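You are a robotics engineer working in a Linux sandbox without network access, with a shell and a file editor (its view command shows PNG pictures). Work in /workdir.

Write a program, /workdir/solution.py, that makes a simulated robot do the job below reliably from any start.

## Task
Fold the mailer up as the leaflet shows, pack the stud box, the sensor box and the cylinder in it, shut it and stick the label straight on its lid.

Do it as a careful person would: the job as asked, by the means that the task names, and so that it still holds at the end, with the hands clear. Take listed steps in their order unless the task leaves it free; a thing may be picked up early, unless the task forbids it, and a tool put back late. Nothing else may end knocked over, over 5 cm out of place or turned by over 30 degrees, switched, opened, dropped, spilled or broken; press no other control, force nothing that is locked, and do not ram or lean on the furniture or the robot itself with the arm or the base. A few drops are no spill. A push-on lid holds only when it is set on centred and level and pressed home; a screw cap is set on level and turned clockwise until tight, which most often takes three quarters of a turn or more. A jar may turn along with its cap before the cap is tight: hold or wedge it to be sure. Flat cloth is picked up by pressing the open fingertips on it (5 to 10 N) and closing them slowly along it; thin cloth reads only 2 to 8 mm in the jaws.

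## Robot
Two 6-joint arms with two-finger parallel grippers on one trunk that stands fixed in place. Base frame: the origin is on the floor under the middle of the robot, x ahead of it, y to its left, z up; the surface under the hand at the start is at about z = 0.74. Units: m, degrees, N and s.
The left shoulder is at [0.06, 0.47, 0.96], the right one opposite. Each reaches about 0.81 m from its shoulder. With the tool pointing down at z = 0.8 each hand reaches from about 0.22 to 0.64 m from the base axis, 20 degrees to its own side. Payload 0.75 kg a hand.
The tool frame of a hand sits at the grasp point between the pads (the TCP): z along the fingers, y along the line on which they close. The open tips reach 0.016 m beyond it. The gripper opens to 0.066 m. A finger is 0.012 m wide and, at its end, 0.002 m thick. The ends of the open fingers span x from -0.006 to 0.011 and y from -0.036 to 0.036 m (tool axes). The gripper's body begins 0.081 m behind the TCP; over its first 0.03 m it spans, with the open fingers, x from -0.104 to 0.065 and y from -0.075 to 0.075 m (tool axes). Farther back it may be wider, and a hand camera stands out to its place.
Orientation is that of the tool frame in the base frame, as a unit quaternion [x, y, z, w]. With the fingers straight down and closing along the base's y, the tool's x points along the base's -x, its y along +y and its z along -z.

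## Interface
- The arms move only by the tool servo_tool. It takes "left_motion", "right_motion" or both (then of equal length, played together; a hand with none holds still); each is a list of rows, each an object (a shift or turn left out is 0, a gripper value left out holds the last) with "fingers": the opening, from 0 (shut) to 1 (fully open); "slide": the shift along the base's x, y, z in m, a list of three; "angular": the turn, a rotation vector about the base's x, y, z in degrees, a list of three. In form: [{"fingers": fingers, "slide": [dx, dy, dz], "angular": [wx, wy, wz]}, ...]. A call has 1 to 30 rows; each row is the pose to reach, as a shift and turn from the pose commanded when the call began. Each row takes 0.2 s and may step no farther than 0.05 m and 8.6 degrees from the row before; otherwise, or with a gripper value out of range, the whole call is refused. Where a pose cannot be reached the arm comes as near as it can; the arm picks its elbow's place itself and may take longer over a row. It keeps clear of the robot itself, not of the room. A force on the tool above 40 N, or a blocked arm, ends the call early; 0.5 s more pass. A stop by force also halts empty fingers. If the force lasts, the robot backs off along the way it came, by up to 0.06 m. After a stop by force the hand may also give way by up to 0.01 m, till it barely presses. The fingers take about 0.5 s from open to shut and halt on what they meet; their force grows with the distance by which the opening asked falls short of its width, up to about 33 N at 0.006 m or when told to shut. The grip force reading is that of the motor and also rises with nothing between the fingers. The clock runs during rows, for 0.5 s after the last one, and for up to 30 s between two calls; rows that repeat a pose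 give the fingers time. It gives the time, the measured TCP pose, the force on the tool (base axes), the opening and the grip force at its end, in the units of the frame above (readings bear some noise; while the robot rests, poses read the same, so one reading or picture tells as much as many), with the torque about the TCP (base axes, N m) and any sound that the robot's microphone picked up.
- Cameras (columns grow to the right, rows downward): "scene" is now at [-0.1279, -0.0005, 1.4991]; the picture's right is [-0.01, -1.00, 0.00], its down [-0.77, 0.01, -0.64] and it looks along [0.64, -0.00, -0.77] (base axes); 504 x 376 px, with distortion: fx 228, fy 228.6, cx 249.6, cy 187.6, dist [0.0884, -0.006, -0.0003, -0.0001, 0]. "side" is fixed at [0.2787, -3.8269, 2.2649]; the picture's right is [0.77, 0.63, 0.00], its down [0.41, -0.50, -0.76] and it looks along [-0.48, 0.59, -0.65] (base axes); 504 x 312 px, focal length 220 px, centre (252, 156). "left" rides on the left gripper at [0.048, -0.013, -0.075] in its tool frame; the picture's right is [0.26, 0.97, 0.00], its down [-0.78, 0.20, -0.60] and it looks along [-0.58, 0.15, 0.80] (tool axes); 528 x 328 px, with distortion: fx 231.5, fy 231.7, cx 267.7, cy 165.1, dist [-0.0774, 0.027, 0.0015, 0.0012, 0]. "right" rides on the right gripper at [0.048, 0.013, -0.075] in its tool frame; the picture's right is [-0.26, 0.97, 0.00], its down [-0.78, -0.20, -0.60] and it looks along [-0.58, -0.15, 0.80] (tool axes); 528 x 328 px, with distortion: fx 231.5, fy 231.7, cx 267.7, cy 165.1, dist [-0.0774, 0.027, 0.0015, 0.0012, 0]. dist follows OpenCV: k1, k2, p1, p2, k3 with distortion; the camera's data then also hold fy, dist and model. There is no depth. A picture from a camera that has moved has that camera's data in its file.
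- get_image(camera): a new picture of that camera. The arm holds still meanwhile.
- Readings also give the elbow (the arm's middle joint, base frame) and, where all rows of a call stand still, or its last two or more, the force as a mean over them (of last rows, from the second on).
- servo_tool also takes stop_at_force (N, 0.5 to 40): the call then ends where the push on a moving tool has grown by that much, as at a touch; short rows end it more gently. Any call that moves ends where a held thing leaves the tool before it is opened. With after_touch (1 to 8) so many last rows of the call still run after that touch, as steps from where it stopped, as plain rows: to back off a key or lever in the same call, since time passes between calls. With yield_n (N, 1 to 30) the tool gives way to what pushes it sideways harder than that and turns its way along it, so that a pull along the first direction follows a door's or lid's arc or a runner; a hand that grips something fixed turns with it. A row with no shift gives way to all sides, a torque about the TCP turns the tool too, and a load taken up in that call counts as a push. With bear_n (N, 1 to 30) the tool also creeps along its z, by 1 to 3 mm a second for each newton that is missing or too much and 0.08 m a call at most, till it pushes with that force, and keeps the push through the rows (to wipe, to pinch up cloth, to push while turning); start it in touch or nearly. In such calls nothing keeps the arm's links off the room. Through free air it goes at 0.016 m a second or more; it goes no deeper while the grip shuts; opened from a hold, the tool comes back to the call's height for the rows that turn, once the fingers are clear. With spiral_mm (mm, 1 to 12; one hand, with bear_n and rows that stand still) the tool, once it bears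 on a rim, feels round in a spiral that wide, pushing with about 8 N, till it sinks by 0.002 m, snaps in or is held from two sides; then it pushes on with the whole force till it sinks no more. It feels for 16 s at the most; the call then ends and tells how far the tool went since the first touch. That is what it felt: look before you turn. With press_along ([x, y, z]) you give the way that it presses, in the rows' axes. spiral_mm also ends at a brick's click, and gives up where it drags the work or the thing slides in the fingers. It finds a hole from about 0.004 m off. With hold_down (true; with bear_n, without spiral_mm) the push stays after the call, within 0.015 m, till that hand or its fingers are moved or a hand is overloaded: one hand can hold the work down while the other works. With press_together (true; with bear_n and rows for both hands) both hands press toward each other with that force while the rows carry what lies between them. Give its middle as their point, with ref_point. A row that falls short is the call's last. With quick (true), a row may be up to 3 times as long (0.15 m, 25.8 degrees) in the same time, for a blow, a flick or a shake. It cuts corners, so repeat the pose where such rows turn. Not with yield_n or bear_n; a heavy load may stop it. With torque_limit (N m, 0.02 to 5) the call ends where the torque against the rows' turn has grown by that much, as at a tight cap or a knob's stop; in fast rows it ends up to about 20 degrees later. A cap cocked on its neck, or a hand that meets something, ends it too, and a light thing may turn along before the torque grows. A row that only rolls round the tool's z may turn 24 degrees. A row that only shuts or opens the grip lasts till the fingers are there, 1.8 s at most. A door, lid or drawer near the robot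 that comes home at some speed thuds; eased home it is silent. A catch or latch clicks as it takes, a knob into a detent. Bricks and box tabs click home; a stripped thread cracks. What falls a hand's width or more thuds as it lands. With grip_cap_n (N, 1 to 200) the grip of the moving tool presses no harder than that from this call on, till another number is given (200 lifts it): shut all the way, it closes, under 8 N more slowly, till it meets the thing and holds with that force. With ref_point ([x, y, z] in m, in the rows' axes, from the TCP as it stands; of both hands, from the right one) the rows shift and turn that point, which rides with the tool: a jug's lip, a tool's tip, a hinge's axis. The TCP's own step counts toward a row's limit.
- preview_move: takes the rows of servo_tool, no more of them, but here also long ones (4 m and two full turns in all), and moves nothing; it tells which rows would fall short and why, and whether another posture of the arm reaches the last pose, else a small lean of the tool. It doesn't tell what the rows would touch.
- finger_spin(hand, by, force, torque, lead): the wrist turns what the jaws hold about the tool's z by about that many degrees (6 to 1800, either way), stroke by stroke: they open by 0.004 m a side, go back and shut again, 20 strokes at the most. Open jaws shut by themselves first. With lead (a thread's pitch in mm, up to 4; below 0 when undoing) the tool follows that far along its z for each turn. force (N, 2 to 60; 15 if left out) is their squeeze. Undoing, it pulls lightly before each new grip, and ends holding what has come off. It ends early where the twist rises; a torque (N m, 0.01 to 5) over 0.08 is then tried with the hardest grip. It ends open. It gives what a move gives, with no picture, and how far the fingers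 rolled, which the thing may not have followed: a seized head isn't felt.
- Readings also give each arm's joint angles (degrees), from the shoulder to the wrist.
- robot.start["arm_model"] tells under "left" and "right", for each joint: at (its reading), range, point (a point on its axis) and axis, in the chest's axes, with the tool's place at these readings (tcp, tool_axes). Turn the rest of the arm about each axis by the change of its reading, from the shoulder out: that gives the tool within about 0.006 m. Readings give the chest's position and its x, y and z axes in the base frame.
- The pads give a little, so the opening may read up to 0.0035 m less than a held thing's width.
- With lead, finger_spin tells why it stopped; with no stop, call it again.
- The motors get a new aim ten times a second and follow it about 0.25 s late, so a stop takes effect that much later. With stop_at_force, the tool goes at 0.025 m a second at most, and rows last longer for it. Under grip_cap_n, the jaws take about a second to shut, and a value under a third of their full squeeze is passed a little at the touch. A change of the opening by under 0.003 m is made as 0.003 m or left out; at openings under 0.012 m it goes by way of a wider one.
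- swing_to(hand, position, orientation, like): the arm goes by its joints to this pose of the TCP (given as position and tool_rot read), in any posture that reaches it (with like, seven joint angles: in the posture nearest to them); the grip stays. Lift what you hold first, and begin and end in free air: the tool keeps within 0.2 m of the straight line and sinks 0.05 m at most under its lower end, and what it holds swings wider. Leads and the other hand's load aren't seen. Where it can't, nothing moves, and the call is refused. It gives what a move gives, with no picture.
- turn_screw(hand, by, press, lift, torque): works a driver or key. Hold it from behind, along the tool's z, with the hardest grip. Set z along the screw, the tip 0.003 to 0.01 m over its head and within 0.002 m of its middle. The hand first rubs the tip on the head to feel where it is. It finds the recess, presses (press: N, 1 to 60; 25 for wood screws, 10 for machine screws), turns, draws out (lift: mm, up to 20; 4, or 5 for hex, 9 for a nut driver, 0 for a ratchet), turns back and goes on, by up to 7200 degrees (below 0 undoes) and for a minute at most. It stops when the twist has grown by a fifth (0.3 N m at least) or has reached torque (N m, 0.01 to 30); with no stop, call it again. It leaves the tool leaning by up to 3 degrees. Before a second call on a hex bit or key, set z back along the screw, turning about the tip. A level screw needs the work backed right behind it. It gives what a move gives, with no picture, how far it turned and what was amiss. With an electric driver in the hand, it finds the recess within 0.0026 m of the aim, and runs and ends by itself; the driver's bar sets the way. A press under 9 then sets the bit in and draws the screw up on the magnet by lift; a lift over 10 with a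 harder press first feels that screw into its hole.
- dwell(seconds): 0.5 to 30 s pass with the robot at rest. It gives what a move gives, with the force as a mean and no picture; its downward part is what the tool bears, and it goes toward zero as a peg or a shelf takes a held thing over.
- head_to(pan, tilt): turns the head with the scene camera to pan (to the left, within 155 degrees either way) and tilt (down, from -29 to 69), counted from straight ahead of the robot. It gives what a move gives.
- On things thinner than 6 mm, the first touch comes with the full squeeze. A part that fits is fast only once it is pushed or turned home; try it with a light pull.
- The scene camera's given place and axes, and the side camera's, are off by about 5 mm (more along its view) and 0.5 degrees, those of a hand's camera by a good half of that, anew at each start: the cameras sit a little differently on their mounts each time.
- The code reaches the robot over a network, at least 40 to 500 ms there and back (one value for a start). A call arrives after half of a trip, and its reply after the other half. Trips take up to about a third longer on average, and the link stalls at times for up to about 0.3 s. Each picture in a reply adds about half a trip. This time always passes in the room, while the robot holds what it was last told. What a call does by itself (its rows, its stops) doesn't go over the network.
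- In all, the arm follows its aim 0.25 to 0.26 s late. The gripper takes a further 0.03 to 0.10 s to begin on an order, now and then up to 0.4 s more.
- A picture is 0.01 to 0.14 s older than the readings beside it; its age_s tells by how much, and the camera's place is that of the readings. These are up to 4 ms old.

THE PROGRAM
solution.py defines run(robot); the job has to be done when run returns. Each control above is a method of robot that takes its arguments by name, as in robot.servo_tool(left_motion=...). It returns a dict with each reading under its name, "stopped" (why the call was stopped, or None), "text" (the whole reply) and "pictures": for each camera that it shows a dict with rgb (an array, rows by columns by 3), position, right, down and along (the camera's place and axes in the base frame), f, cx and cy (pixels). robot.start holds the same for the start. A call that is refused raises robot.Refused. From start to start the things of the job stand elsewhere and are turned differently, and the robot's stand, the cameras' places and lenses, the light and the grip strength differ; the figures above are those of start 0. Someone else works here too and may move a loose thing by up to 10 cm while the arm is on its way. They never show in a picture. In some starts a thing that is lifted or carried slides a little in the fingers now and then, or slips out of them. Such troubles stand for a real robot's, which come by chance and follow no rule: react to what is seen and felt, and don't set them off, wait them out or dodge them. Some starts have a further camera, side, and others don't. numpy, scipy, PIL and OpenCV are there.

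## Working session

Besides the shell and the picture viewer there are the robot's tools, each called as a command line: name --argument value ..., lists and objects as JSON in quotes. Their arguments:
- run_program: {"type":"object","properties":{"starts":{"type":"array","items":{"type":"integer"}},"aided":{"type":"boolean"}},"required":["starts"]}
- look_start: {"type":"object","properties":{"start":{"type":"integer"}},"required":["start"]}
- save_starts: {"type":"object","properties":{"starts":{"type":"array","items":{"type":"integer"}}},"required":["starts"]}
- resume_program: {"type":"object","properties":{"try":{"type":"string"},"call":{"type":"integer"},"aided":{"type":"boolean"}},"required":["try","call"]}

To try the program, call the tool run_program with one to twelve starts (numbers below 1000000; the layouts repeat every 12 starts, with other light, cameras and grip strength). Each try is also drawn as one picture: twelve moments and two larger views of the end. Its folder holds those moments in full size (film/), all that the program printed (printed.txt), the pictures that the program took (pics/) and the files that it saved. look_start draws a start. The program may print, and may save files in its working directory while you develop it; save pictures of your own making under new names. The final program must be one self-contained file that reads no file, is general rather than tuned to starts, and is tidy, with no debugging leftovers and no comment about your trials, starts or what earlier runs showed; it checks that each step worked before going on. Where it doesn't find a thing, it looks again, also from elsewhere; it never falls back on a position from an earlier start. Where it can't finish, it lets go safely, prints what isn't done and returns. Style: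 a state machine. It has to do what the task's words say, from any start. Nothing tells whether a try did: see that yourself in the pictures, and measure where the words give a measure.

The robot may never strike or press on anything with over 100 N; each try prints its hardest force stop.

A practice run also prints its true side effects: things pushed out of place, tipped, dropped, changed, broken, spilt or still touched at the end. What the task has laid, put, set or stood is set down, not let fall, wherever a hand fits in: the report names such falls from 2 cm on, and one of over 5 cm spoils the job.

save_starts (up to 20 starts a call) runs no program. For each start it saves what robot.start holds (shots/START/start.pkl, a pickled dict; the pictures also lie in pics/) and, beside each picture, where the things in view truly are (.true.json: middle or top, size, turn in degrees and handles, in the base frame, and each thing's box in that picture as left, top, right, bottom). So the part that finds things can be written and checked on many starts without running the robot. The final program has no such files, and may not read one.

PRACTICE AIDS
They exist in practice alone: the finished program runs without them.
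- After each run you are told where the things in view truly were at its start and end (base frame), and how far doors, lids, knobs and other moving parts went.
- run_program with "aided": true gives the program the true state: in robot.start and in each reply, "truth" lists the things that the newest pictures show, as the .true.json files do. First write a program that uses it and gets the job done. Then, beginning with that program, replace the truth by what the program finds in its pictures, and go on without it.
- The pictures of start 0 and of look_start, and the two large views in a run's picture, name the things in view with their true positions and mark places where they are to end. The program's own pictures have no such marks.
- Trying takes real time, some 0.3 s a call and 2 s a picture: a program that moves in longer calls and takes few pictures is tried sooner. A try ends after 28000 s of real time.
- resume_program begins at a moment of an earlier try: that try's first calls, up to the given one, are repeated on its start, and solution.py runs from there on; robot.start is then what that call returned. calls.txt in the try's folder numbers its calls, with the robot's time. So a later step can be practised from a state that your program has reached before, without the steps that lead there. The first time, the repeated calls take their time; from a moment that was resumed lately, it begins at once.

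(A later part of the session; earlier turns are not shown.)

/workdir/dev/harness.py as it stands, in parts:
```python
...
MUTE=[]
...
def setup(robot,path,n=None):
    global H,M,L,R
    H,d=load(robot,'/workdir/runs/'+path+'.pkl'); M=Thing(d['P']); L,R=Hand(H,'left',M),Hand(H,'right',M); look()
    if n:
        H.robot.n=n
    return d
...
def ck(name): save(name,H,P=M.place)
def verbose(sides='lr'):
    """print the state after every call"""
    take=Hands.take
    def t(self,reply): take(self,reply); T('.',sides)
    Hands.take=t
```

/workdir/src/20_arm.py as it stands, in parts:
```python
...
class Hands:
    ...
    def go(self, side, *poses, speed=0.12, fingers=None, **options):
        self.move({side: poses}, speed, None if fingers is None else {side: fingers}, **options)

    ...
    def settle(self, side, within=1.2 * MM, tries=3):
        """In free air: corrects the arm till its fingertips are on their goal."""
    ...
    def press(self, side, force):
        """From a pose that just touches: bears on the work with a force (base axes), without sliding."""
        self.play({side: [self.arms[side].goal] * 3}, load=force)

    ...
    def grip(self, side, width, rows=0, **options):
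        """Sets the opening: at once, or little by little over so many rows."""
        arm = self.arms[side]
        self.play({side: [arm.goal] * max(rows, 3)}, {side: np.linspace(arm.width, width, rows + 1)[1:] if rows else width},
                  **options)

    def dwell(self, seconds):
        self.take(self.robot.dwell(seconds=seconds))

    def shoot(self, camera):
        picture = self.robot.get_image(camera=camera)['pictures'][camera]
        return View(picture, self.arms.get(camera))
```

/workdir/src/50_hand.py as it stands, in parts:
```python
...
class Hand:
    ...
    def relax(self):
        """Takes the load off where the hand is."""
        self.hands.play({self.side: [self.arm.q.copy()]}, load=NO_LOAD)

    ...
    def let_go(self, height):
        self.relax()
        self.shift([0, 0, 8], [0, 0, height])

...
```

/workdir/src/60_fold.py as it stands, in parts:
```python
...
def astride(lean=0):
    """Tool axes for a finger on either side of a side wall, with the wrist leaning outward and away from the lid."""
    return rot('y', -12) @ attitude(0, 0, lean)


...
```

```bash
cd /workdir && for f in e5 e8 e9 e11 e12 e13 e15 e16 e17; do echo "--- $f"; cat dev/$f.py; done; cat dev/clear.py; cat build.sh dev/lib.py mont.py
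```

```text
--- e5
def run(robot):
    H,d=load(robot,'/workdir/runs/018_start2/ck_dragged.pkl'); F=Folder(H,d['P'])
    A0=attitude(90,-12,-22); F.go('right',([-15,50,30],A0),fingers=.0); F.hold('right',-15,50,A0,.0); look(F)
    out=unit([163,58]); A=rot('z',30)@attitude(-90,9,12); edge=np.array([218.5,101])
    F.swing('left',np.r_[edge,50],A,.066,pad(A,out,.066))
    at=F.catch_edge('left',edge,out,A); T(F,'caught')
    def grasp(b,l,steep=65,tilt=0,x=203,y=86,lift=0):
        f={'back':b,'lid':l}; A=panel_frames(f)['lid'][0]@rot('z',-steep)@rot('x',tilt)@pointing([0,-1,0],[-1,0,0])
        return on_panel('lid',f,x,y,lift),A
    def arc(r,a): return (polar([119.5,95,1.5],[1,0],r,a),rot('y',-.2*a)@A)
    F.go('left',*[arc(82+max(b-30,0)*.15,b) for b in range(0,76,5)],at=at,speed=.08); T(F,'lifted',['left'])
    F.go('left',arc(130,75),at=at); T(F,'off',[]); look(F)
    if angles(H.robot)['lid']<15: return
    F.go('left',grasp(0,27,35,30,235,165,70),fingers=.066)
    F.go('left',grasp(0,27,35,30,230,150,10),grasp(0,27,35,30,205,105,10)); T(F,'fork',['left'])
    F.go('left',grasp(8,52,45,15,205,100,25),grasp(15,62,65,lift=15)); T(F,'in',['left']); H.grip('left',0); T(F,'pinch')
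    save('pinched',H,P=F.place)
    if H['left'].width<.001: return
    for b,l in ((40,40),(70,5),(100,-32),(125,-62),(145,-80),(165,-95),(130,-72),(95,-45)):
        if b==145:
            F.let_go('right',15); F.go('right',([-30,-90,70],A0)); T(F,'holder off')
        F.go('left',grasp(b,l),speed=.08); T(F,'crank %d %d'%(b,l))
    H.grip('left',.05); F.go('left',grasp(95,-45,x=220,y=170)); T(F,'free',[]); H.shoot('scene')
    save('back',H,P=F.place)
--- e8
def run(robot):
    H,d=load(robot,'/workdir/runs/027_start2/ck_pinched.pkl'); F=Folder(H,d['P']); A0=attitude(90,-12,-22); Z=np.zeros(3)
    def pin(phi,r,psi,steep=65):
        return polar([56.5,86,1.5],[1,0],r,phi),rot('y',-psi)@rot('z',-steep)@pointing([0,-1,0],[-1,0,0])
    def grasp(b,l,twist=0,x=204,y=86):
        return on_panel('lid',{'back':b,'lid':l},x,y),pin(0,0,b+l-twist)[1]
    F.go('left',*[pin(*a) for a in ((62,148,72),(66,155,55),(70,155,45),(74,151,40),(82,140,42))],speed=.08); T(F,'pin',['left'])
    F.go('left',grasp(110,-60,10),grasp(128,-68,5),grasp(138,-72,0),speed=.08); T(F,'crank')
    F.let_go('right',15); F.go('right',([-30,-110,70],A0)); T(F,'holder off'); look(F)
    for t in (0,30,60,120):
        F.go('left',grasp(138,-72),speed=.08)
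        F.go('left',grasp(148,-78),speed=.08,load=np.array([0,0,-10.]))
        for k in range(t//30): H.take(H.robot.dwell(seconds=30))
        T(F,'peak %d'%t,['left']); print(time.time()%10000)
        F.go('left',grasp(138,-72),speed=.08,load=Z); 
        F.go('left',grasp(120,-60),grasp(100,-48),speed=.08); H.grip('left',.04); F.go('left',grasp(92,-44)); T(F,'free',['left']); look(F)
        a=angles(H.robot)
        if 'B' in a and 'lid' in a: F.go('left',grasp(a['B'],a['lid']))
        H.grip('left',0)
--- e9
def run(robot):
    H,d=load(robot,'/workdir/runs/032_start2/ck_over.pkl'); F=Folder(H,d['P']); AH=attitude(66,4,-35); Z=np.zeros(3)
    H.press('right',F.place.R@[-4,0,-14]); look(F)
    y=-52; A=attitude(-96,-11,12); out=np.array([-1.,0]); w=.042; at=pad(A,out,w); C=[-56.5,y,1.5]
    F.catch_edge('left',[-119.5,y],out,A,w); T(F,'caught')
    bs=range(5,66,5)
    F.go('left',*[(polar(C,out,61,b),A) for b in bs],at=at,load=[polar(Z,out,-4-b*.02,b)+polar(Z,out,4+b*.02,b+90) for b in bs],speed=.08); T(F,'lifted')
    F.go('left',(polar(C,out,62,45),A),(polar(C,out,72,30),A),at=at,load=[Z,Z,Z]); T(F,'off',[]); look(F)
    def AP(b): return attitude(np.interp(b,[20,100],[-90,-70]),np.interp(b,[20,100],[-11,-32]),np.interp(b,[20,100],[12,15]))
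    def need(b): return polar(Z,out,(.0097*(b-max(0,.55*(b-14))))/.055,b+90)
    at=pad(A,out,.018)
    F.go('left',(polar(C,out,70,10),AP(20)),fingers=.018,at=at); 
    F.go('left',(polar(C,out,55,13),AP(20)),at=at); T(F,'under')
    for bs in ((20,30,40,50),(60,70,80),(90,100),(110,122)):
        F.go('left',*[(polar(C,out,55,b),AP(b)) for b in bs],speed=.08,at=at,load=[need(b) for b in bs]); T(F,'push %d'%bs[-1])
    H.shoot('scene')
    F.let_go('right',15); F.go('right',([9,-150,70],AH)); T(F,'holder off'); look(F)
    for bs in ((135,145),(155,),(165,)):
        F.go('left',*[(polar(C,out,55,b),AP(b)) for b in bs],speed=.08,at=at,load=[need(b) for b in bs]); T(F,'push %d'%bs[-1],['left'])
    H.shoot('scene')
    F.go('left',*[(polar(C,out,r,b),AP(b)) for r,b in ((55,150),(55,120),(58,90),(62,60),(85,60))],at=at,load=[Z,Z]); T(F,'free',[])
    save('front',H,P=F.place)
--- e11
def run(robot):
    H,d=load(robot,'/workdir/runs/037_start2/ck_front.pkl'); F=Folder(H,d['P']); Z=np.zeros(3); look(F)
    F.go('left',([-90,-20,130],attitude(-90,-10,15)),([0,200,130],attitude(-90,0,20)),fingers=0)
    F.go('right',([0,-140,40],attitude(90,0,-15)))
    F.drag('right',Place(.37,.03,0),-130); look(F); print(F.place)
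    AH=attitude(90,0,-28); F.go('right',([0,-72,30],AH),fingers=.044); F.hold('right',0,-72,AH,.044,10); look(F); T(F,'held')
    save('held',H,P=F.place)
    for end,s,w0,w1 in (('back',1,71,(78,84)),('front',-1,86,(76,82))):
        n='left %s ear'%end
        def pt(e,r=40,h=90):
            return on_panel(n,{end:np.interp(e,[-20,50,120],[w0,*w1]),n:e},s*h,95+r,-5),attitude(-90,np.interp(e,[0,60,150],[-12*(s<0),0,-8*s]),35)
        F.go('left',(pt(-30,90)[0]+[0,0,20],pt(-30)[1]),pt(-35)); T(F,'at ear',['left'])
        for es in ((-20,0,20,40,60),(75,90,105,120),(130,140,152)):
            F.go('left',*[pt(e) for e in es],speed=.08); T(F,'ear %d'%es[-1],['left'])
        H.take(H.robot.dwell(seconds=3))
        F.go('left',*[pt(e) for e in (130,110,90,70)],(pt(65)[0]+[0,40,25],pt(65)[1])); T(F,'free',[])
    H.shoot('scene'); save('ears',H,P=F.place)
    look(F); out=np.array([0,1.]); A=attitude(0,0,11); w=.042; at=pad(A,out,w); C=[0,165,1.5]
    F.go('left',([0,230,50],A),at=at,fingers=w)
    F.catch_edge('left',[0,230],out,A,w); T(F,'caught',['left'])
    for bs in (range(5,31,5),range(35,71,5)):
        F.go('left',*[(polar(C,out,63,b),A) for b in bs],at=at,load=[polar(Z,out,-3,b)+polar(Z,out,3,b+90) for b in bs],speed=.08); T(F,'lifted',['left'])
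    F.go('left',(polar(C,out,64,50),A),(polar(C,out,85,45),A),at=at,load=[Z,Z,Z]); T(F,'off',[]); look(F)
    save('lifted',H,P=F.place)
--- e12
def run(robot):
    H,d=load(robot,'/workdir/runs/043_start2/ck_wall.pkl'); F=Folder(H,d['P']); Z=np.zeros(3); look(F); out=np.array([0,1.])
    A=attitude(-90,-25,20)
    F.go('left',([-40,200,100],A),([-95,60,100],A),fingers=0); F.go('left',([-90,50,50],A)); T(F,'at',['left'])
    F.go('left',([-56,50,50],A),speed=.06); H.shoot('scene'); T(F,'nudged',['left']); F.go('left',([-85,50,55],A),speed=.06); H.shoot('scene'); T(F,'off',['left'])
    F.go('left',([-90,70,100],A),([-40,200,100],A))
    def inner(o,psi,d): return on_panel('left inner',{'left outer':o,'left top':min(psi*.7,90),'left inner':psi-min(psi*.7,90)},0,168.1+d,-2)
    def free(o,psi,d,w,lam):
        A=attitude(0,0,lam); return (inner(o,psi,d)+A[:,1]*w/2,A),w/1000
    def locked(psi,d):
        I=inner(90,psi,d); O=np.array([0,100.2,min(36,I[2])]); v=O-I
        return ((I+O)/2,attitude(0,0,np.degrees(np.arctan2(-v[2],v[1])))),np.linalg.norm(v)/1000
    def play(steps,n=3):
        plan=[];ws=[]; a=H['left']; g=a.goal.copy(); w0=play.w
        for pose,w in steps:
            rows=H.trace('left',[F.place.pose(*pose)],.06); a.goal=rows[-1]
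            plan+=rows; ws+=list(np.linspace(w0,w,len(rows)+1)[1:]); w0=w
        a.goal=g; play.w=w0; H.play({'left':plan},{'left':ws})
    play.w=0
    A=attitude(0,0,50)
    F.go('left',([0,245,60],A),([0,240,18],A),fingers=0); T(F,'low',['left'])
    for st in ([(0,60,28,0,50)],[(15,60,28,0,50),(30,60,28,0,52)],[(45,60,28,10,55),(60,60,28,35,55)],[(75,60,28,55,55),(88,62,28,60,55)]):
        play([free(*s) for s in st]); T(F,'%s'%(st[-1],),['left'])
    H.shoot('scene'); save('up',H,P=F.place)
    for st in ([(70,29),(80,30),(90,31)],[(105,32),(120,34)],[(135,36),(150,38)],[(160,38),(170,38)],[(180,38)]):
        play([locked(*s) for s in st]); T(F,'%s'%(st[-1],))
    H.grip('left',0); T(F,'pinch',['left']); H.shoot('scene')
    H.grip('left',.03); T(F,'open',['left'])
    save('rolled',H,P=F.place)
--- e13
def run(robot):
    H,d=load(robot,'/workdir/runs/044_start2/ck_rolled.pkl'); F=Folder(H,d['P']); Z=np.zeros(3); look(F); A=attitude(0,0,0)
    H.shoot('right'); H['left'].slack[:]=0
    F.go('left',([0,84,42],A),fingers=.04); T(F,'a',['left'])
    for z in (25,15):
        F.go('left',([0,82,z],A),speed=.05); H.settle('left'); T(F,'down',['left'])
        H.play({'left':H.trace('left',[F.place.pose([0,95,z],A)],.012)},{'left':np.linspace(.036,0,6)}); T(F,'pinch',['left']); print(H.reply['left_finger_force'])
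        H.shoot('right'); H.shoot('left')
        F.go('left',([0,82,z],A),fingers=.04); T(F,'open',['left'])
--- e15
def run(robot):
    H,d=load(robot,'/workdir/runs/046_start2/ck_leftside.pkl'); F=Folder(H,d['P']); Z=np.zeros(3); look(F); A=attitude(0,0,0)
    def S(tag):
        a=angles(H.robot); o,t,i=[a.get(k,np.nan) for k in ('Lo','Lt','Li')]
        r=np.radians; y=98.2+63.1*np.cos(r(o))+6.8*np.cos(r(o+t))+64*np.cos(r(o+t+i)); z=1.5+63.1*np.sin(r(o))+6.8*np.sin(r(o+t))+64*np.sin(r(o+t+i))
        print(H.robot.n,tag,o,t,i,'tab %.2f %.2f'%(y,z),'tip',F.place.local(H['left'].tip()),H['left'].force,'w%.1f'%(H['left'].width*1000),H.reply['left_finger_force'])
    F.go('left',([0,95,80],A),fingers=.03); F.go('left',([0,95,26],A)); H.settle('left'); S('in')
    H.grip('left',0,rows=6,grip_cap_n=6); S('light')
    F.go('left',([0,95,18],A),speed=.02,load=np.array([0,0,-6.])); S('slide')
    F.go('left',([0,95,10],A),speed=.02,load=np.array([0,0,-10.])); S('slide')
    H.grip('left',0,grip_cap_n=15); S('firm')
    F.go('left',([0,95,7],A),speed=.02,load=np.array([0,0,-20.])); S('slide')
    F.go('left',([0,95,12],A),speed=.02,load=Z); S('unload')
    H.grip('left',.03,grip_cap_n=200); S('open'); H.shoot('right')
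    F.go('left',([0,95,25],A));
    F.go('left',([0,107,25],A),speed=.02,load=np.array([0,4.,0])); S('inner finger')
    F.go('left',([0,107,10],A),speed=.02,load=np.array([0,4.,-4])); S('wipe')
    F.go('left',([0,95,10],A),speed=.02,load=Z); S('off'); H.shoot('right')
--- e16
def run(robot):
    setup(robot,'046_start2/ck_leftside'); A=attitude(0)
    L.go(([0,95,80],A),opening=30); L.go(([0,95,22],A)); L.settle(); L.grip(0,cap=6,rows=6); L.go(([0,95,8],A),speed=20,load=[0,0,-10]); T('locked')
    L.grip(30); L.relax(); 
    R.grip(30); R.hands.go('right',*[(lambda p,Q:(p-Q[:,2]*.09,Q))(*R.arm.pose())]); T('right off'); look()
    L.go(([0,95,36],A)); L.settle(); L.grip(0); T('holder'); ck('leftlocked')
    M.place=Place(.37,.12,0); L.go(([0,95,37],A),speed=60); L.go(([0,95,35],A),speed=30,load=[0,0,-6]); T('moved'); look()
    R.go(([0,200,110],attitude(-90,0,35)),opening=0)
    for end in ('back','front'):
        fold_ear(R,end,89,(89,89)); T('ear')
    look(); lift_inner_wall(R); T('lifted'); look(); ck('rlifted')
    roll_side_wall(R); T('rolled'); lock_side_wall(R); T('lock'); print(H.clicks)
    R.grip(30); R.relax(); R.go(([0,95,100],A)); T('end'); H.shoot('scene'); ck('box')
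--- e17
def run(robot):
    setup(robot,'048_start2/ck_rlifted'); A=attitude(0,-15)
    roll_side_wall(R); T('rolled')
    R.go(([0,82,34],A),opening=40,speed=60); T('a','r'); R.go(([0,82,17],A),speed=50); R.settle(); T('b','r')
    R.sweep(([0,95,17],A,0),speed=12); T('pinch','r'); R.grip(0,cap=8); T('cap','r'); R.go(([0,95,7],A),speed=20,load=[0,0,-12]); T('wipe','r')
    R.grip(30); R.relax(); T('open','r'); R.go(([0,95,80],A)); R.go(([0,94,80],A),opening=0); R.settle(); R.go(([0,94,66],A),speed=30); R.press([0,0,-15]); T('press','r'); R.let_go(30);  T('end'); H.shoot('scene'); ck('box')
exec(open('/workdir/dev/lib.py').read())
def hand_parts(side,w):
    """convex parts as vertex lists, tool mm"""
    def bx(x,y,z): return np.array([[a,b,c] for a in x for b in y for c in z],float)
    P={}
    for s,n in((1,'f+'),(-1,'f-')):
        def sec(z,x,t): return [[a,s*(w/2+b),z] for a in x for b in(0,t)]
        P[n+'tip']=np.array(sec(16,(-1.8,8.4),1.5)+sec(0,(-7.5,11),7.5))
        P[n]=np.array(sec(0,(-7.5,11),7.5)+sec(-20,(-16,16),15)+sec(-50,(-30,27),27)+sec(-77,(-30,20),27))
    cy=-13*SIGN[side]
    P['rail']=bx((-30,20),(-75,75),(-77,-102)); P['cam']=bx((20,64),(cy-17,cy+17),(-72,-100))
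    P['d405']=bx((-30,-110),(-25,25),(-95,-140)); P['body']=bx((-30,30),(-32,32),(-102,-215))
    return P
from scipy.spatial import ConvexHull
_c={}
def hand_geo(side,w):
    k=(side,round(w))
    if k not in _c:
        G={}
        for n,V in hand_parts(side,w).items():
            h=ConvexHull(V); E={tuple(sorted((s[i],s[(i+1)%3]))) for s in h.simplices for i in range(3)}
            pts=np.vstack([np.linspace(V[a],V[b],int(np.linalg.norm(V[a]-V[b])/5)+2) for a,b in E])
            G[n]=(pts,h.equations,[(V[a],V[b]) for a,b in E])
        _c[k]=G
    return _c[k]
def hand_local(place,side,pose,w):
    p,R=pose; t=place.local(p); R=place.R.T@R
    return {n:(pts@R.T+t,np.c_[eq[:,:3]@R.T,eq[:,3]-(eq[:,:3]@R.T)@t],[(R@a+t,R@b+t) for a,b in E]) for n,(pts,eq,E) in hand_geo(side,w).items()}
def box_local(folds):
    G={}
    for n,(R,t) in panel_frames(folds).items():
        o=np.array(PANELS[n][3],float); V=np.vstack([np.c_[o,o[:,0]*0+z] for z in(0,3)])@R.T+t; m=(V[:len(o)]+V[len(o):])/2
        E=list(zip(m,np.roll(m,1,0)))
        G[n]=(np.vstack([np.linspace(a,b,int(np.linalg.norm(a-b)/4)+2) for a,b in E]),ConvexHull(V).equations,E)
    return G
def gap(a,b):
    f=lambda p,eq:(p@eq[:,:3].T+eq[:,3]).max(1).min()
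    return min(f(a[0],b[1]),f(b[0],a[1]))
ARMS={s:Arm(start(2),s) for s in SIDES}
def check(tag,place,folds,hands,show=8,draw=None,skip=()):
    """hands: {side:(pose,width mm)}"""
    B=box_local(folds); G={s:hand_local(place,s,p,w) for s,(p,w) in hands.items()}; out=[]
    for s,g in G.items():
        a=ARMS[s]; q,ok=a.solve(*hands[s][0],a.natural(*hands[s][0]))
        out.append('%s%s q=%s'%(s[0].upper(),'' if ok else ' UNREACH',np.round(np.degrees(q)).astype(int).tolist()))
        for n,part in g.items():
            W=place.world(part[0]); d=np.maximum(W[:,0]-.14,W[:,2]-.9).min()*1000
            if d<25: out.append('%s/DECK %.0f'%(n,d))
            if 'tip' not in n and part[0][:,2].min()<22 and n[0]!='f' or part[0][:,2].min()<-1: out.append('%s/table %.0f'%(n,part[0][:,2].min()))
            for m,pan in B.items():
                d=gap(part,pan)
                if d<show and not (n[0]=='f' and any((s[0]+':'+m).startswith(k) for k in skip)): out.append('%s/%s %.0f'%(n,m.replace('left ','L').replace('right ','R'),d))
    if len(G)==2:
        d=min((gap(a,b),n,m) for n,a in G['left'].items() for m,b in G['right'].items()); out.append('HANDS %.0f %s-%s'%d)
    print(tag,'|',', '.join(out))
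    if draw is not None:
        im=np.full((330,1260,3),255,np.uint8)
        for k,(f,o) in enumerate(((lambda p:(-p[1],-p[0]),(240,190)),(lambda p:(-p[1],-p[2]),(700,310)),(lambda p:(p[0],-p[2]),(1080,310)))):
            for g,c in [(B,(0,110,190))]+[(g,(200,0,0) if s=='left' else (0,150,0)) for s,g in G.items()]:
                for part in g.values():
                    for a,b in part[2]: cv2.line(im,tuple((np.array(f(a))*.8+o).astype(int)),tuple((np.array(f(b))*.8+o).astype(int)),c,1)
        cv2.putText(im,tag,(5,15),0,.5,(0,0,0)); draw.append(im)
def margin(place,folds,hands,skip=()):
    """smallest clearance (mm) and what it is"""
    B=box_local(folds); G={s:hand_local(place,s,p,w) for s,(p,w) in hands.items()}; out=[]
    for s,g in G.items():
        a=ARMS[s]; q,ok=a.solve(*hands[s][0],a.natural(*hands[s][0])); d=np.degrees(q)
        if not ok: return (-50,s+' unreach')
        out+=[(abs(d[4])-5,s+' pitch'),(d[2]-20,s+' elbow'),((172-abs(d[5]))*2,s+' roll')]
        for n,part in g.items():
            W=place.world(part[0]); out.append((np.maximum(W[:,0]-.155,W[:,2]-.92).min()*1000,s+n+'/deck'))
            if n[0]!='f': out.append((part[0][:,2].min()-15,s+n+'/table'))
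            lo,hi=part[0].min(0)-30,part[0].max(0)+30
            for m,pan in B.items():
                if n[0]=='f' and any((s[0]+':'+m).startswith(k) for k in skip): continue
                if (pan[0].min(0)<hi).all() and (pan[0].max(0)>lo).all(): out.append((gap(part,pan),s+n+'/'+m))
    if len(G)==2:
        for n,a in G['left'].items():
            for m,b in G['right'].items():
                if (a[0].min(0)-45<b[0].max(0)).all() and (a[0].max(0)+45>b[0].min(0)).all(): out.append((gap(a,b)-8,'HANDS '+n+'-'+m))
    return min(out)
def search(f,x0,step,n=150,seed=0):
    rng=np.random.default_rng(seed); x=np.array(x0,float); best=f(x)
    for i in range(n):
        y=np.round(x+rng.normal(size=len(x))*step*(rng.random(len(x))<.5)*(1 if i<n/2 else .5)); v=f(y)
        if v[0]>best[0]: x,best=y,v
    return x,best
#!/bin/bash
cd /workdir; cat src/*.py dev/harness.py "$1" > solution.py && python3 -c "import ast;ast.parse(open('solution.py').read())"
import glob,pickle,json,sys
for f in sorted(glob.glob('/workdir/src/*.py')): exec(compile(open(f).read(),f,'exec'))
np.set_printoptions(precision=1, suppress=True, linewidth=200)
def start(n): return pickle.load(open('/workdir/shots/%d/start.pkl'%n,'rb'))
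def truth(n,cam='scene'):
    d=json.load(open('/workdir/shots/%d/pics/000_%s.true.json'%(n,cam)))
    return {t['name']:t for t in [v for v in d.values() if isinstance(v,list)][0]}
import sys,glob
from PIL import Image,ImageDraw
# usage: mont.py out cols scale rot files...
out,cols,sc,rot=sys.argv[1],int(sys.argv[2]),float(sys.argv[3]),int(sys.argv[4])
fs=sys.argv[5:]
ims=[]
for f in fs:
    im=Image.open(f).convert('RGB')
    if rot and 'scene' not in f: im=im.rotate(rot,expand=True)
    im=im.resize((int(im.width*sc),int(im.height*sc)),Image.LANCZOS)
    ImageDraw.Draw(im).text((3,3),f.split('/')[-1],fill=(255,255,0))
    ims.append(im)
w=max(i.width for i in ims);h=max(i.height for i in ims)
W=Image.new('RGB',(w*cols,h*((len(ims)+cols-1)//cols)))
for i,im in enumerate(ims): W.paste(im,((i%cols)*w,(i//cols)*h))
W.save(out)
```

```bash
cd /workdir && ls runs | tail -20; cat runs/057_start2/printed.txt | tail -40; ls runs/057_start2 runs/057_start2/film; cat shots/2/*scene*.true.json 2>/dev/null | head -100; ls shots/2 shots/2/*
```

```text
038_start2
039_start2
040_start2
041_start2
042_start2
043_start2
044_start2
045_start2
046_start2
047_start2
048_start2
049_start2
050_start2
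051_start2
052_start2
053_start2
054_start2
055_start2
056_start2
057_start2
237 lift m(1,2,1,a0,t0) Ri=37 | r(1,-201,70)e(1,2,1)f(4,4,-2)w42
checkpoint lifted at call 237
238 . m(0,0,1,a0,t0) Ri=37 | r(1,-194,24)e(1,2,1)f(-2,-3,3)w45
239 . m(-0,-1,2,a0,t0) Ri=56 Ro=4 Rt=5 | r(2,-183,33)e(2,-0,-0)f(-1,-2,-0)w2
240 . m(-1,-1,3,a0,t1) Ri=3 Ro=90 Rt=-3 | r(4,-100,104)e(4,-1,-1)f(-3,-10,0)w2
241 . m(-1,-1,3,a0,t1) Ri=4 Ro=90 Rt=-2 | r(4,-99,104)e(4,-0,-1)f(-4,-8,-2)w3
242 . m(-1,-1,1,a-1,t0) Ri=10 Ro=90 Rt=-2 | r(1,-101,57)e(1,-3,-6)f(1,-1,3)w4
243 . m(-1,-1,1,a0,t0) Ri=10 Ro=90 Rt=-3 | r(1,-101,57)e(1,-3,-6)f(-1,-4,7)w2
244 . m(-1,-3,1,a0,t0) Ri=2 Ro=62 Rt=21 | r(2,-132,55)e(2,7,5)f(4,10,-1)w3
245 . m(-1,-3,2,a0,t0) Ri=16 Ro=50 Rt=21 | r(2,-136,53)e(2,3,3)f(3,5,-2)w44
246 . m(-1,-3,2,a0,t0) Ri=16 Ro=50 Rt=21 | r(-14,-147,139)e(2,3,4)f(2,4,-2)w44
checkpoint creased at call 246
247 . m(0,0,2,a0,t0) Ri=16 Ro=50 Rt=21 | r(2,-186,73)e(1,1,1)f(0,0,2)w20
   [248] stopped in row 20 (right hand): the held thing left the tool; the commanded pose is now the measured one
248 . m(1,1,1,a0,t0) Ri=76 Ro=90 Rt=70 | r(8,-84,36)e(8,-1,6)f(2,3,3)w32
249 . m(1,1,1,a0,t0) Ri=76 Ro=90 Rt=72 | r(6,-85,34)e(6,-1,4)f(-1,-5,3)w32
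250 . m(1,1,1,a0,t0) Ri=77 Ro=90 Rt=76 | r(2,-83,19)e(2,0,2)f(-1,-1,5)w36
251 . m(1,2,2,a0,t0) Ri=111 Ro=90 Rt=69 | r(1,-95,16)e(1,-0,-1)f(5,8,0)w8
checkpoint squeezed at call 251
252 . m(1,2,2,a0,t0) Ri=111 Ro=90 Rt=69 | r(1,-96,16)e(1,-1,-1)f(3,6,0)w8
253 . m(1,2,2,a0,t0) Ri=105 Ro=90 Rt=75 | r(1,-95,13)e(1,-0,6)f(-2,-3,22)w9
254 . m(1,1,2,a0,t0) Ri=103 Ro=90 Rt=77 | r(1,-96,12)e(0,-0,-1)f(2,2,-0)w9
255 . m(1,1,1,a0,t0) Ri=103 Ro=90 Rt=76 | r(2,-96,12)e(1,-1,-1)f(4,6,-1)w30
256 . m(1,1,1,a0,t0) Ri=103 Ro=90 Rt=76 | r(1,-97,97)e(1,-2,-3)f(0,1,-2)w30
checkpoint box at call 256
runs/057_start2:
calls.txt
ck_box.pkl
ck_creased.pkl
ck_lifted.pkl
ck_squeezed.pkl
film
film.png
printed.txt
solution.py

runs/057_start2/film:
00_463s.png
01_463s.png
02_489s.png
03_489s.png
04_489s.png
05_489s.png
06_518s.png
07_518s.png
08_518s.png
09_518s.png
10_534s.png
11_534s.png
shots/2/start.pkl

shots/2:
pics
start.pkl

shots/2/pics:
000_left.json
000_left.png
000_left.true.json
000_right.json
000_right.png
000_right.true.json
000_scene.json
000_scene.png
000_scene.true.json
000_side.json
000_side.png
000_side.true.json
```

View /workdir/runs/057_start2/film.png

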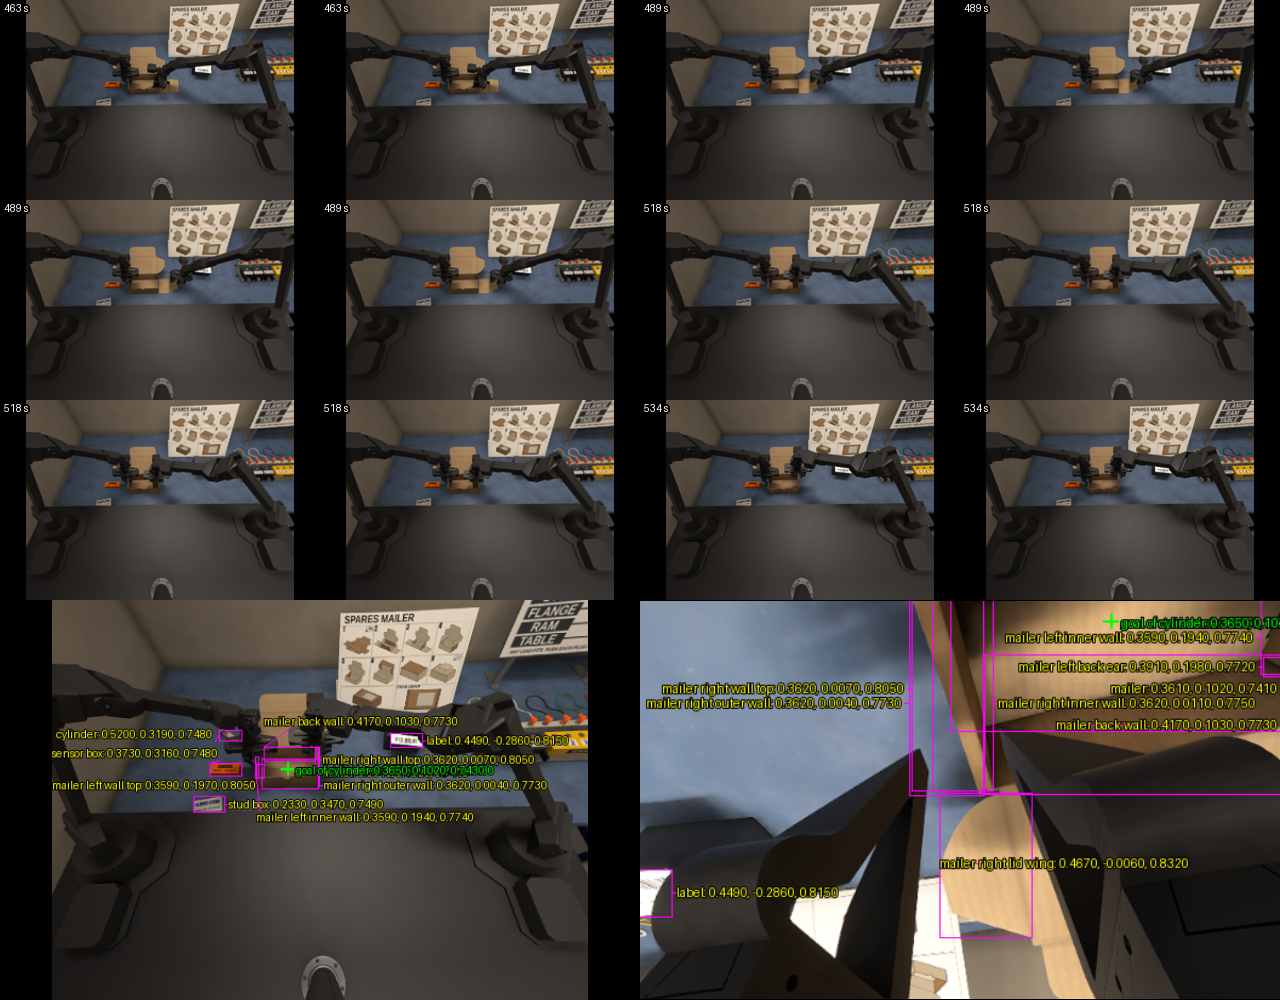

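View /workdir/start0/pics/000_scene.png

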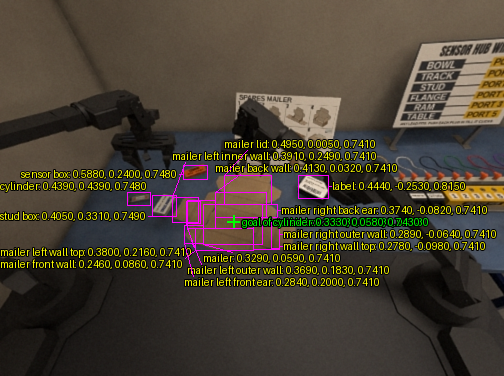

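```bash
cd /workdir
cat > dev/e21.py <<'EOF'
def run(robot):
    setup(robot,'057_start2/ck_box'); A=astride(0); MUTE.extend('B F Li Lo Lt Lfe Lbe Rbe Rfe lid Rw'.split())
    verbose('r')
    R.go(([0,95,28],A)); R.settle(); R.grip(0,cap=6,rows=6); R.go(([0,95,8],A),speed=20,load=[0,0,-10])
    R.relax(); R.grip(30); R.go(([0,95,80],A)); print(H.clicks)
    R.go(([0,94,80],A),opening=0); R.settle(); R.go(([0,94,66],A),speed=30); R.press([0,0,-15]); R.let_go(30); print(H.clicks)
    H.shoot('scene'); H.shoot('right'); ck('box2')
EOF
./build.sh dev/e21.py
```

```text
(no output)
```

resume_program --try "057_start2" --call 256 --aided true

```text
start 2: the program ran to its end; ended at 563 s after 17 calls; force stops 0; side effects: spares box left side is still touched; spares box left inner is still touched; picture: runs/058_start2/film.png
truly, at the start (base frame, m): mailer middle [0.291, 0.009, 0.741], turned -95.0 degrees; stud box middle [0.233, 0.347, 0.749], turned -79.0 degrees; mailer inside top [0.295, 0.008, 0.743], turned -95.0 degrees; sensor box middle [0.373, 0.317, 0.748], turned -90.0 degrees; cylinder middle [0.52, 0.319, 0.748], turned 50.0 degrees; label middle [0.449, -0.286, 0.815], turned -99.0 degrees; mailer back wall middle [0.379, 0.0, 0.741], turned to -0.0 degrees (shut 90.0, open 0.0); mailer right outer wall middle [0.279, -0.121, 0.741], turned to -0.0 degrees (shut 90.0, open 0.0); mailer front wall middle [0.204, 0.017, 0.741], turned to 0.0 degrees (shut 90.0, open 0.0); mailer right back ear middle [0.366, -0.119, 0.741], turned to 0.0 degrees (shut 90.0, open 0.0); mailer right wall top middle [0.276, -0.155, 0.741], turned to 0.0 degrees (shut 90.0, open 0.0); mailer right inner wall middle [0.272, -0.189, 0.741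], turned to 0.0 degrees (shut 90.0, open 0.0); mailer left outer wall middle [0.303, 0.138, 0.741], turned to -0.0 degrees (shut 90.0, open 0.0); mailer lid middle [0.465, -0.008, 0.741], turned to -0.0 degrees (shut 90.0, open 0.0); mailer left back ear middle [0.389, 0.12, 0.741], turned to 0.0 degrees (shut 90.0, open 0.0); mailer left front ear middle [0.216, 0.136, 0.741], turned to -0.0 degrees (shut 90.0, open 0.0)
truly, at the end (base frame, m): mailer middle [0.36, 0.102, 0.741], turned -89.0 degrees; stud box middle [0.233, 0.347, 0.749], turned -79.0 degrees; mailer inside top [0.364, 0.102, 0.743], turned -89.0 degrees; sensor box middle [0.373, 0.316, 0.748], turned -90.0 degrees; cylinder middle [0.52, 0.319, 0.748], turned 50.0 degrees; label middle [0.449, -0.286, 0.815], turned -99.0 degrees; mailer left wall top middle [0.359, 0.197, 0.805], turned to 83.9 degrees (shut 90.0, open 0.0); mailer left inner wall middle [0.359, 0.194, 0.774], turned to 96.5 degrees (shut 90.0, open 0.0); mailer left outer wall middle [0.359, 0.201, 0.773], turned to 89.7 degrees (shut 90.0, open 0.0); mailer left back ear middle [0.39, 0.198, 0.772], turned to 89.5 degrees (shut 90.0, open 0.0); mailer right wall top middle [0.362, 0.007, 0.805], turned to 86.2 degrees (shut 90.0, open 0.0); mailer right inner wall middle [0.362, 0.011, 0.774], turned to 93.2 degrees (shut 90.0, open 0.0); mailer right outer wall middle [0.362, 0.004, 0.773], turned to 89.6 degrees (shut 90.0, open 0.0); mailer left lid wing middle [0.461, 0.214, 0.836], turned to -0.3 degrees (shut 90.0, open 0.0); mailer right lid wing middle [0.467, -0.006, 0.832], turned to -13.0 degrees (shut 90.0, open 0.0); mailer back wall middle [0.417, 0.103, 0.773], turned to 89.5 degrees (shut 90.0, open 0.0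)
truly, parts that move: mailer back wall turns from 90 (shut) to 0 (open) degrees: -0 at the start, -0 to 89.8 on the way, 89.5 at the end; mailer right outer wall turns from 90 (shut) to 0 (open) degrees: -0 at the start, -0.1 to 90.4 on the way, 89.6 at the end; mailer front wall turns from 90 (shut) to 0 (open) degrees: 0 at the start, 0 to 90.5 on the way, 90.4 at the end; mailer right back ear turns from 90 (shut) to 0 (open) degrees: 0 at the start, 0 to 92.5 on the way, 89.5 at the end; mailer right wall top turns from 90 (shut) to 0 (open) degrees: 0 at the start, -2.6 to 86.2 on the way, 86.2 at the end; mailer right inner wall turns from 90 (shut) to 0 (open) degrees: 0 at the start, -0.1 to 111.1 on the way, 93.2 at the end; mailer left outer wall turns from 90 (shut) to 0 (open) degrees: -0 at the start, -0 to 90.3 on the way, 89.7 at the end; mailer lid turns from 90 (shut) to 0 (open) degrees: -0 at the start, -0 to -0 on the way, -0 at the end
257 . m(0,0,1,a0,t0) Ri=103 Ro=90 Rt=76 | r(-0,-96,23)e(-0,-1,-5)f(1,2,2)w30
258 . m(0,0,1,a0,t0) Ri=103 Ro=90 Rt=76 | r(-1,-95,26)e(-1,-0,-1)f(0,-0,-3)w30
259 . m(0,0,1,a0,t0) Ri=103 Ro=90 Rt=76 | r(0,-94,30)e(0,1,2)f(-1,-0,-4)w30
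260 . m(0,0,1,a0,t0) Ri=103 Ro=90 Rt=76 | r(0,-95,29)e(0,0,1)f(4,6,-2)w30
261 . m(0,1,2,a0,t0) Ri=104 Ro=90 Rt=76 | r(1,-96,28)e(0,-2,-1)f(3,4,1)w9
   [262] heard: click, click
262 . m(0,1,1,a0,t0) Ri=101 Ro=90 Rt=80 | r(1,-96,8)e(1,-1,-0)f(-1,1,11)w9
263 . m(0,0,2,a0,t0) Ri=101 Ro=90 Rt=80 | r(0,-97,7)e(-0,-1,-1)f(0,3,3)w9
264 . m(0,0,1,a0,t0) Ri=100 Ro=90 Rt=79 | r(1,-98,6)e(1,-2,-1)f(2,6,-1)w30
265 . m(-1,0,1,a0,t0) Ri=100 Ro=90 Rt=79 | r(-0,-96,80)e(-0,-1,-0)f(-1,-0,-3)w30
2
266 . m(-1,0,1,a0,t0) Ri=100 Ro=90 Rt=79 | r(-1,-94,81)e(-1,-0,1)f(-3,-7,-0)w0
267 . m(-1,0,1,a0,t0) Ri=100 Ro=90 Rt=79 | r(1,-94,80)e(1,-0,-0)f(2,2,2)w0
268 . m(-1,0,2,a0,t0) Ri=100 Ro=90 Rt=79 | r(0,-93,70)e(0,1,4)f(-0,-0,8)w0
269 . m(-1,0,1,a0,t0) Ri=94 Ro=90 Rt=86 | r(1,-93,69)e(1,1,3)f(1,2,17)w0
270 . m(-1,0,1,a0,t0) Ri=93 Ro=90 Rt=86 | r(1,-93,69)e(0,-0,1)f(3,5,1)w0
271 . m(-1,0,1,a0,t0) Ri=93 Ro=90 Rt=86 | r(0,-93,96)e(-1,-1,-3)f(-0,-1,-3)w0
2
checkpoint box2 at call 273
```

```bash
cd /workdir
cat > solution.py <<'EOF'
import time
def run(robot):
    t=time.time(); print('begin',t%10000)
    for k in range(2):
        robot.dwell(seconds=20)
    print('end',time.time()%10000)
EOF
```

```text
(no output)
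```

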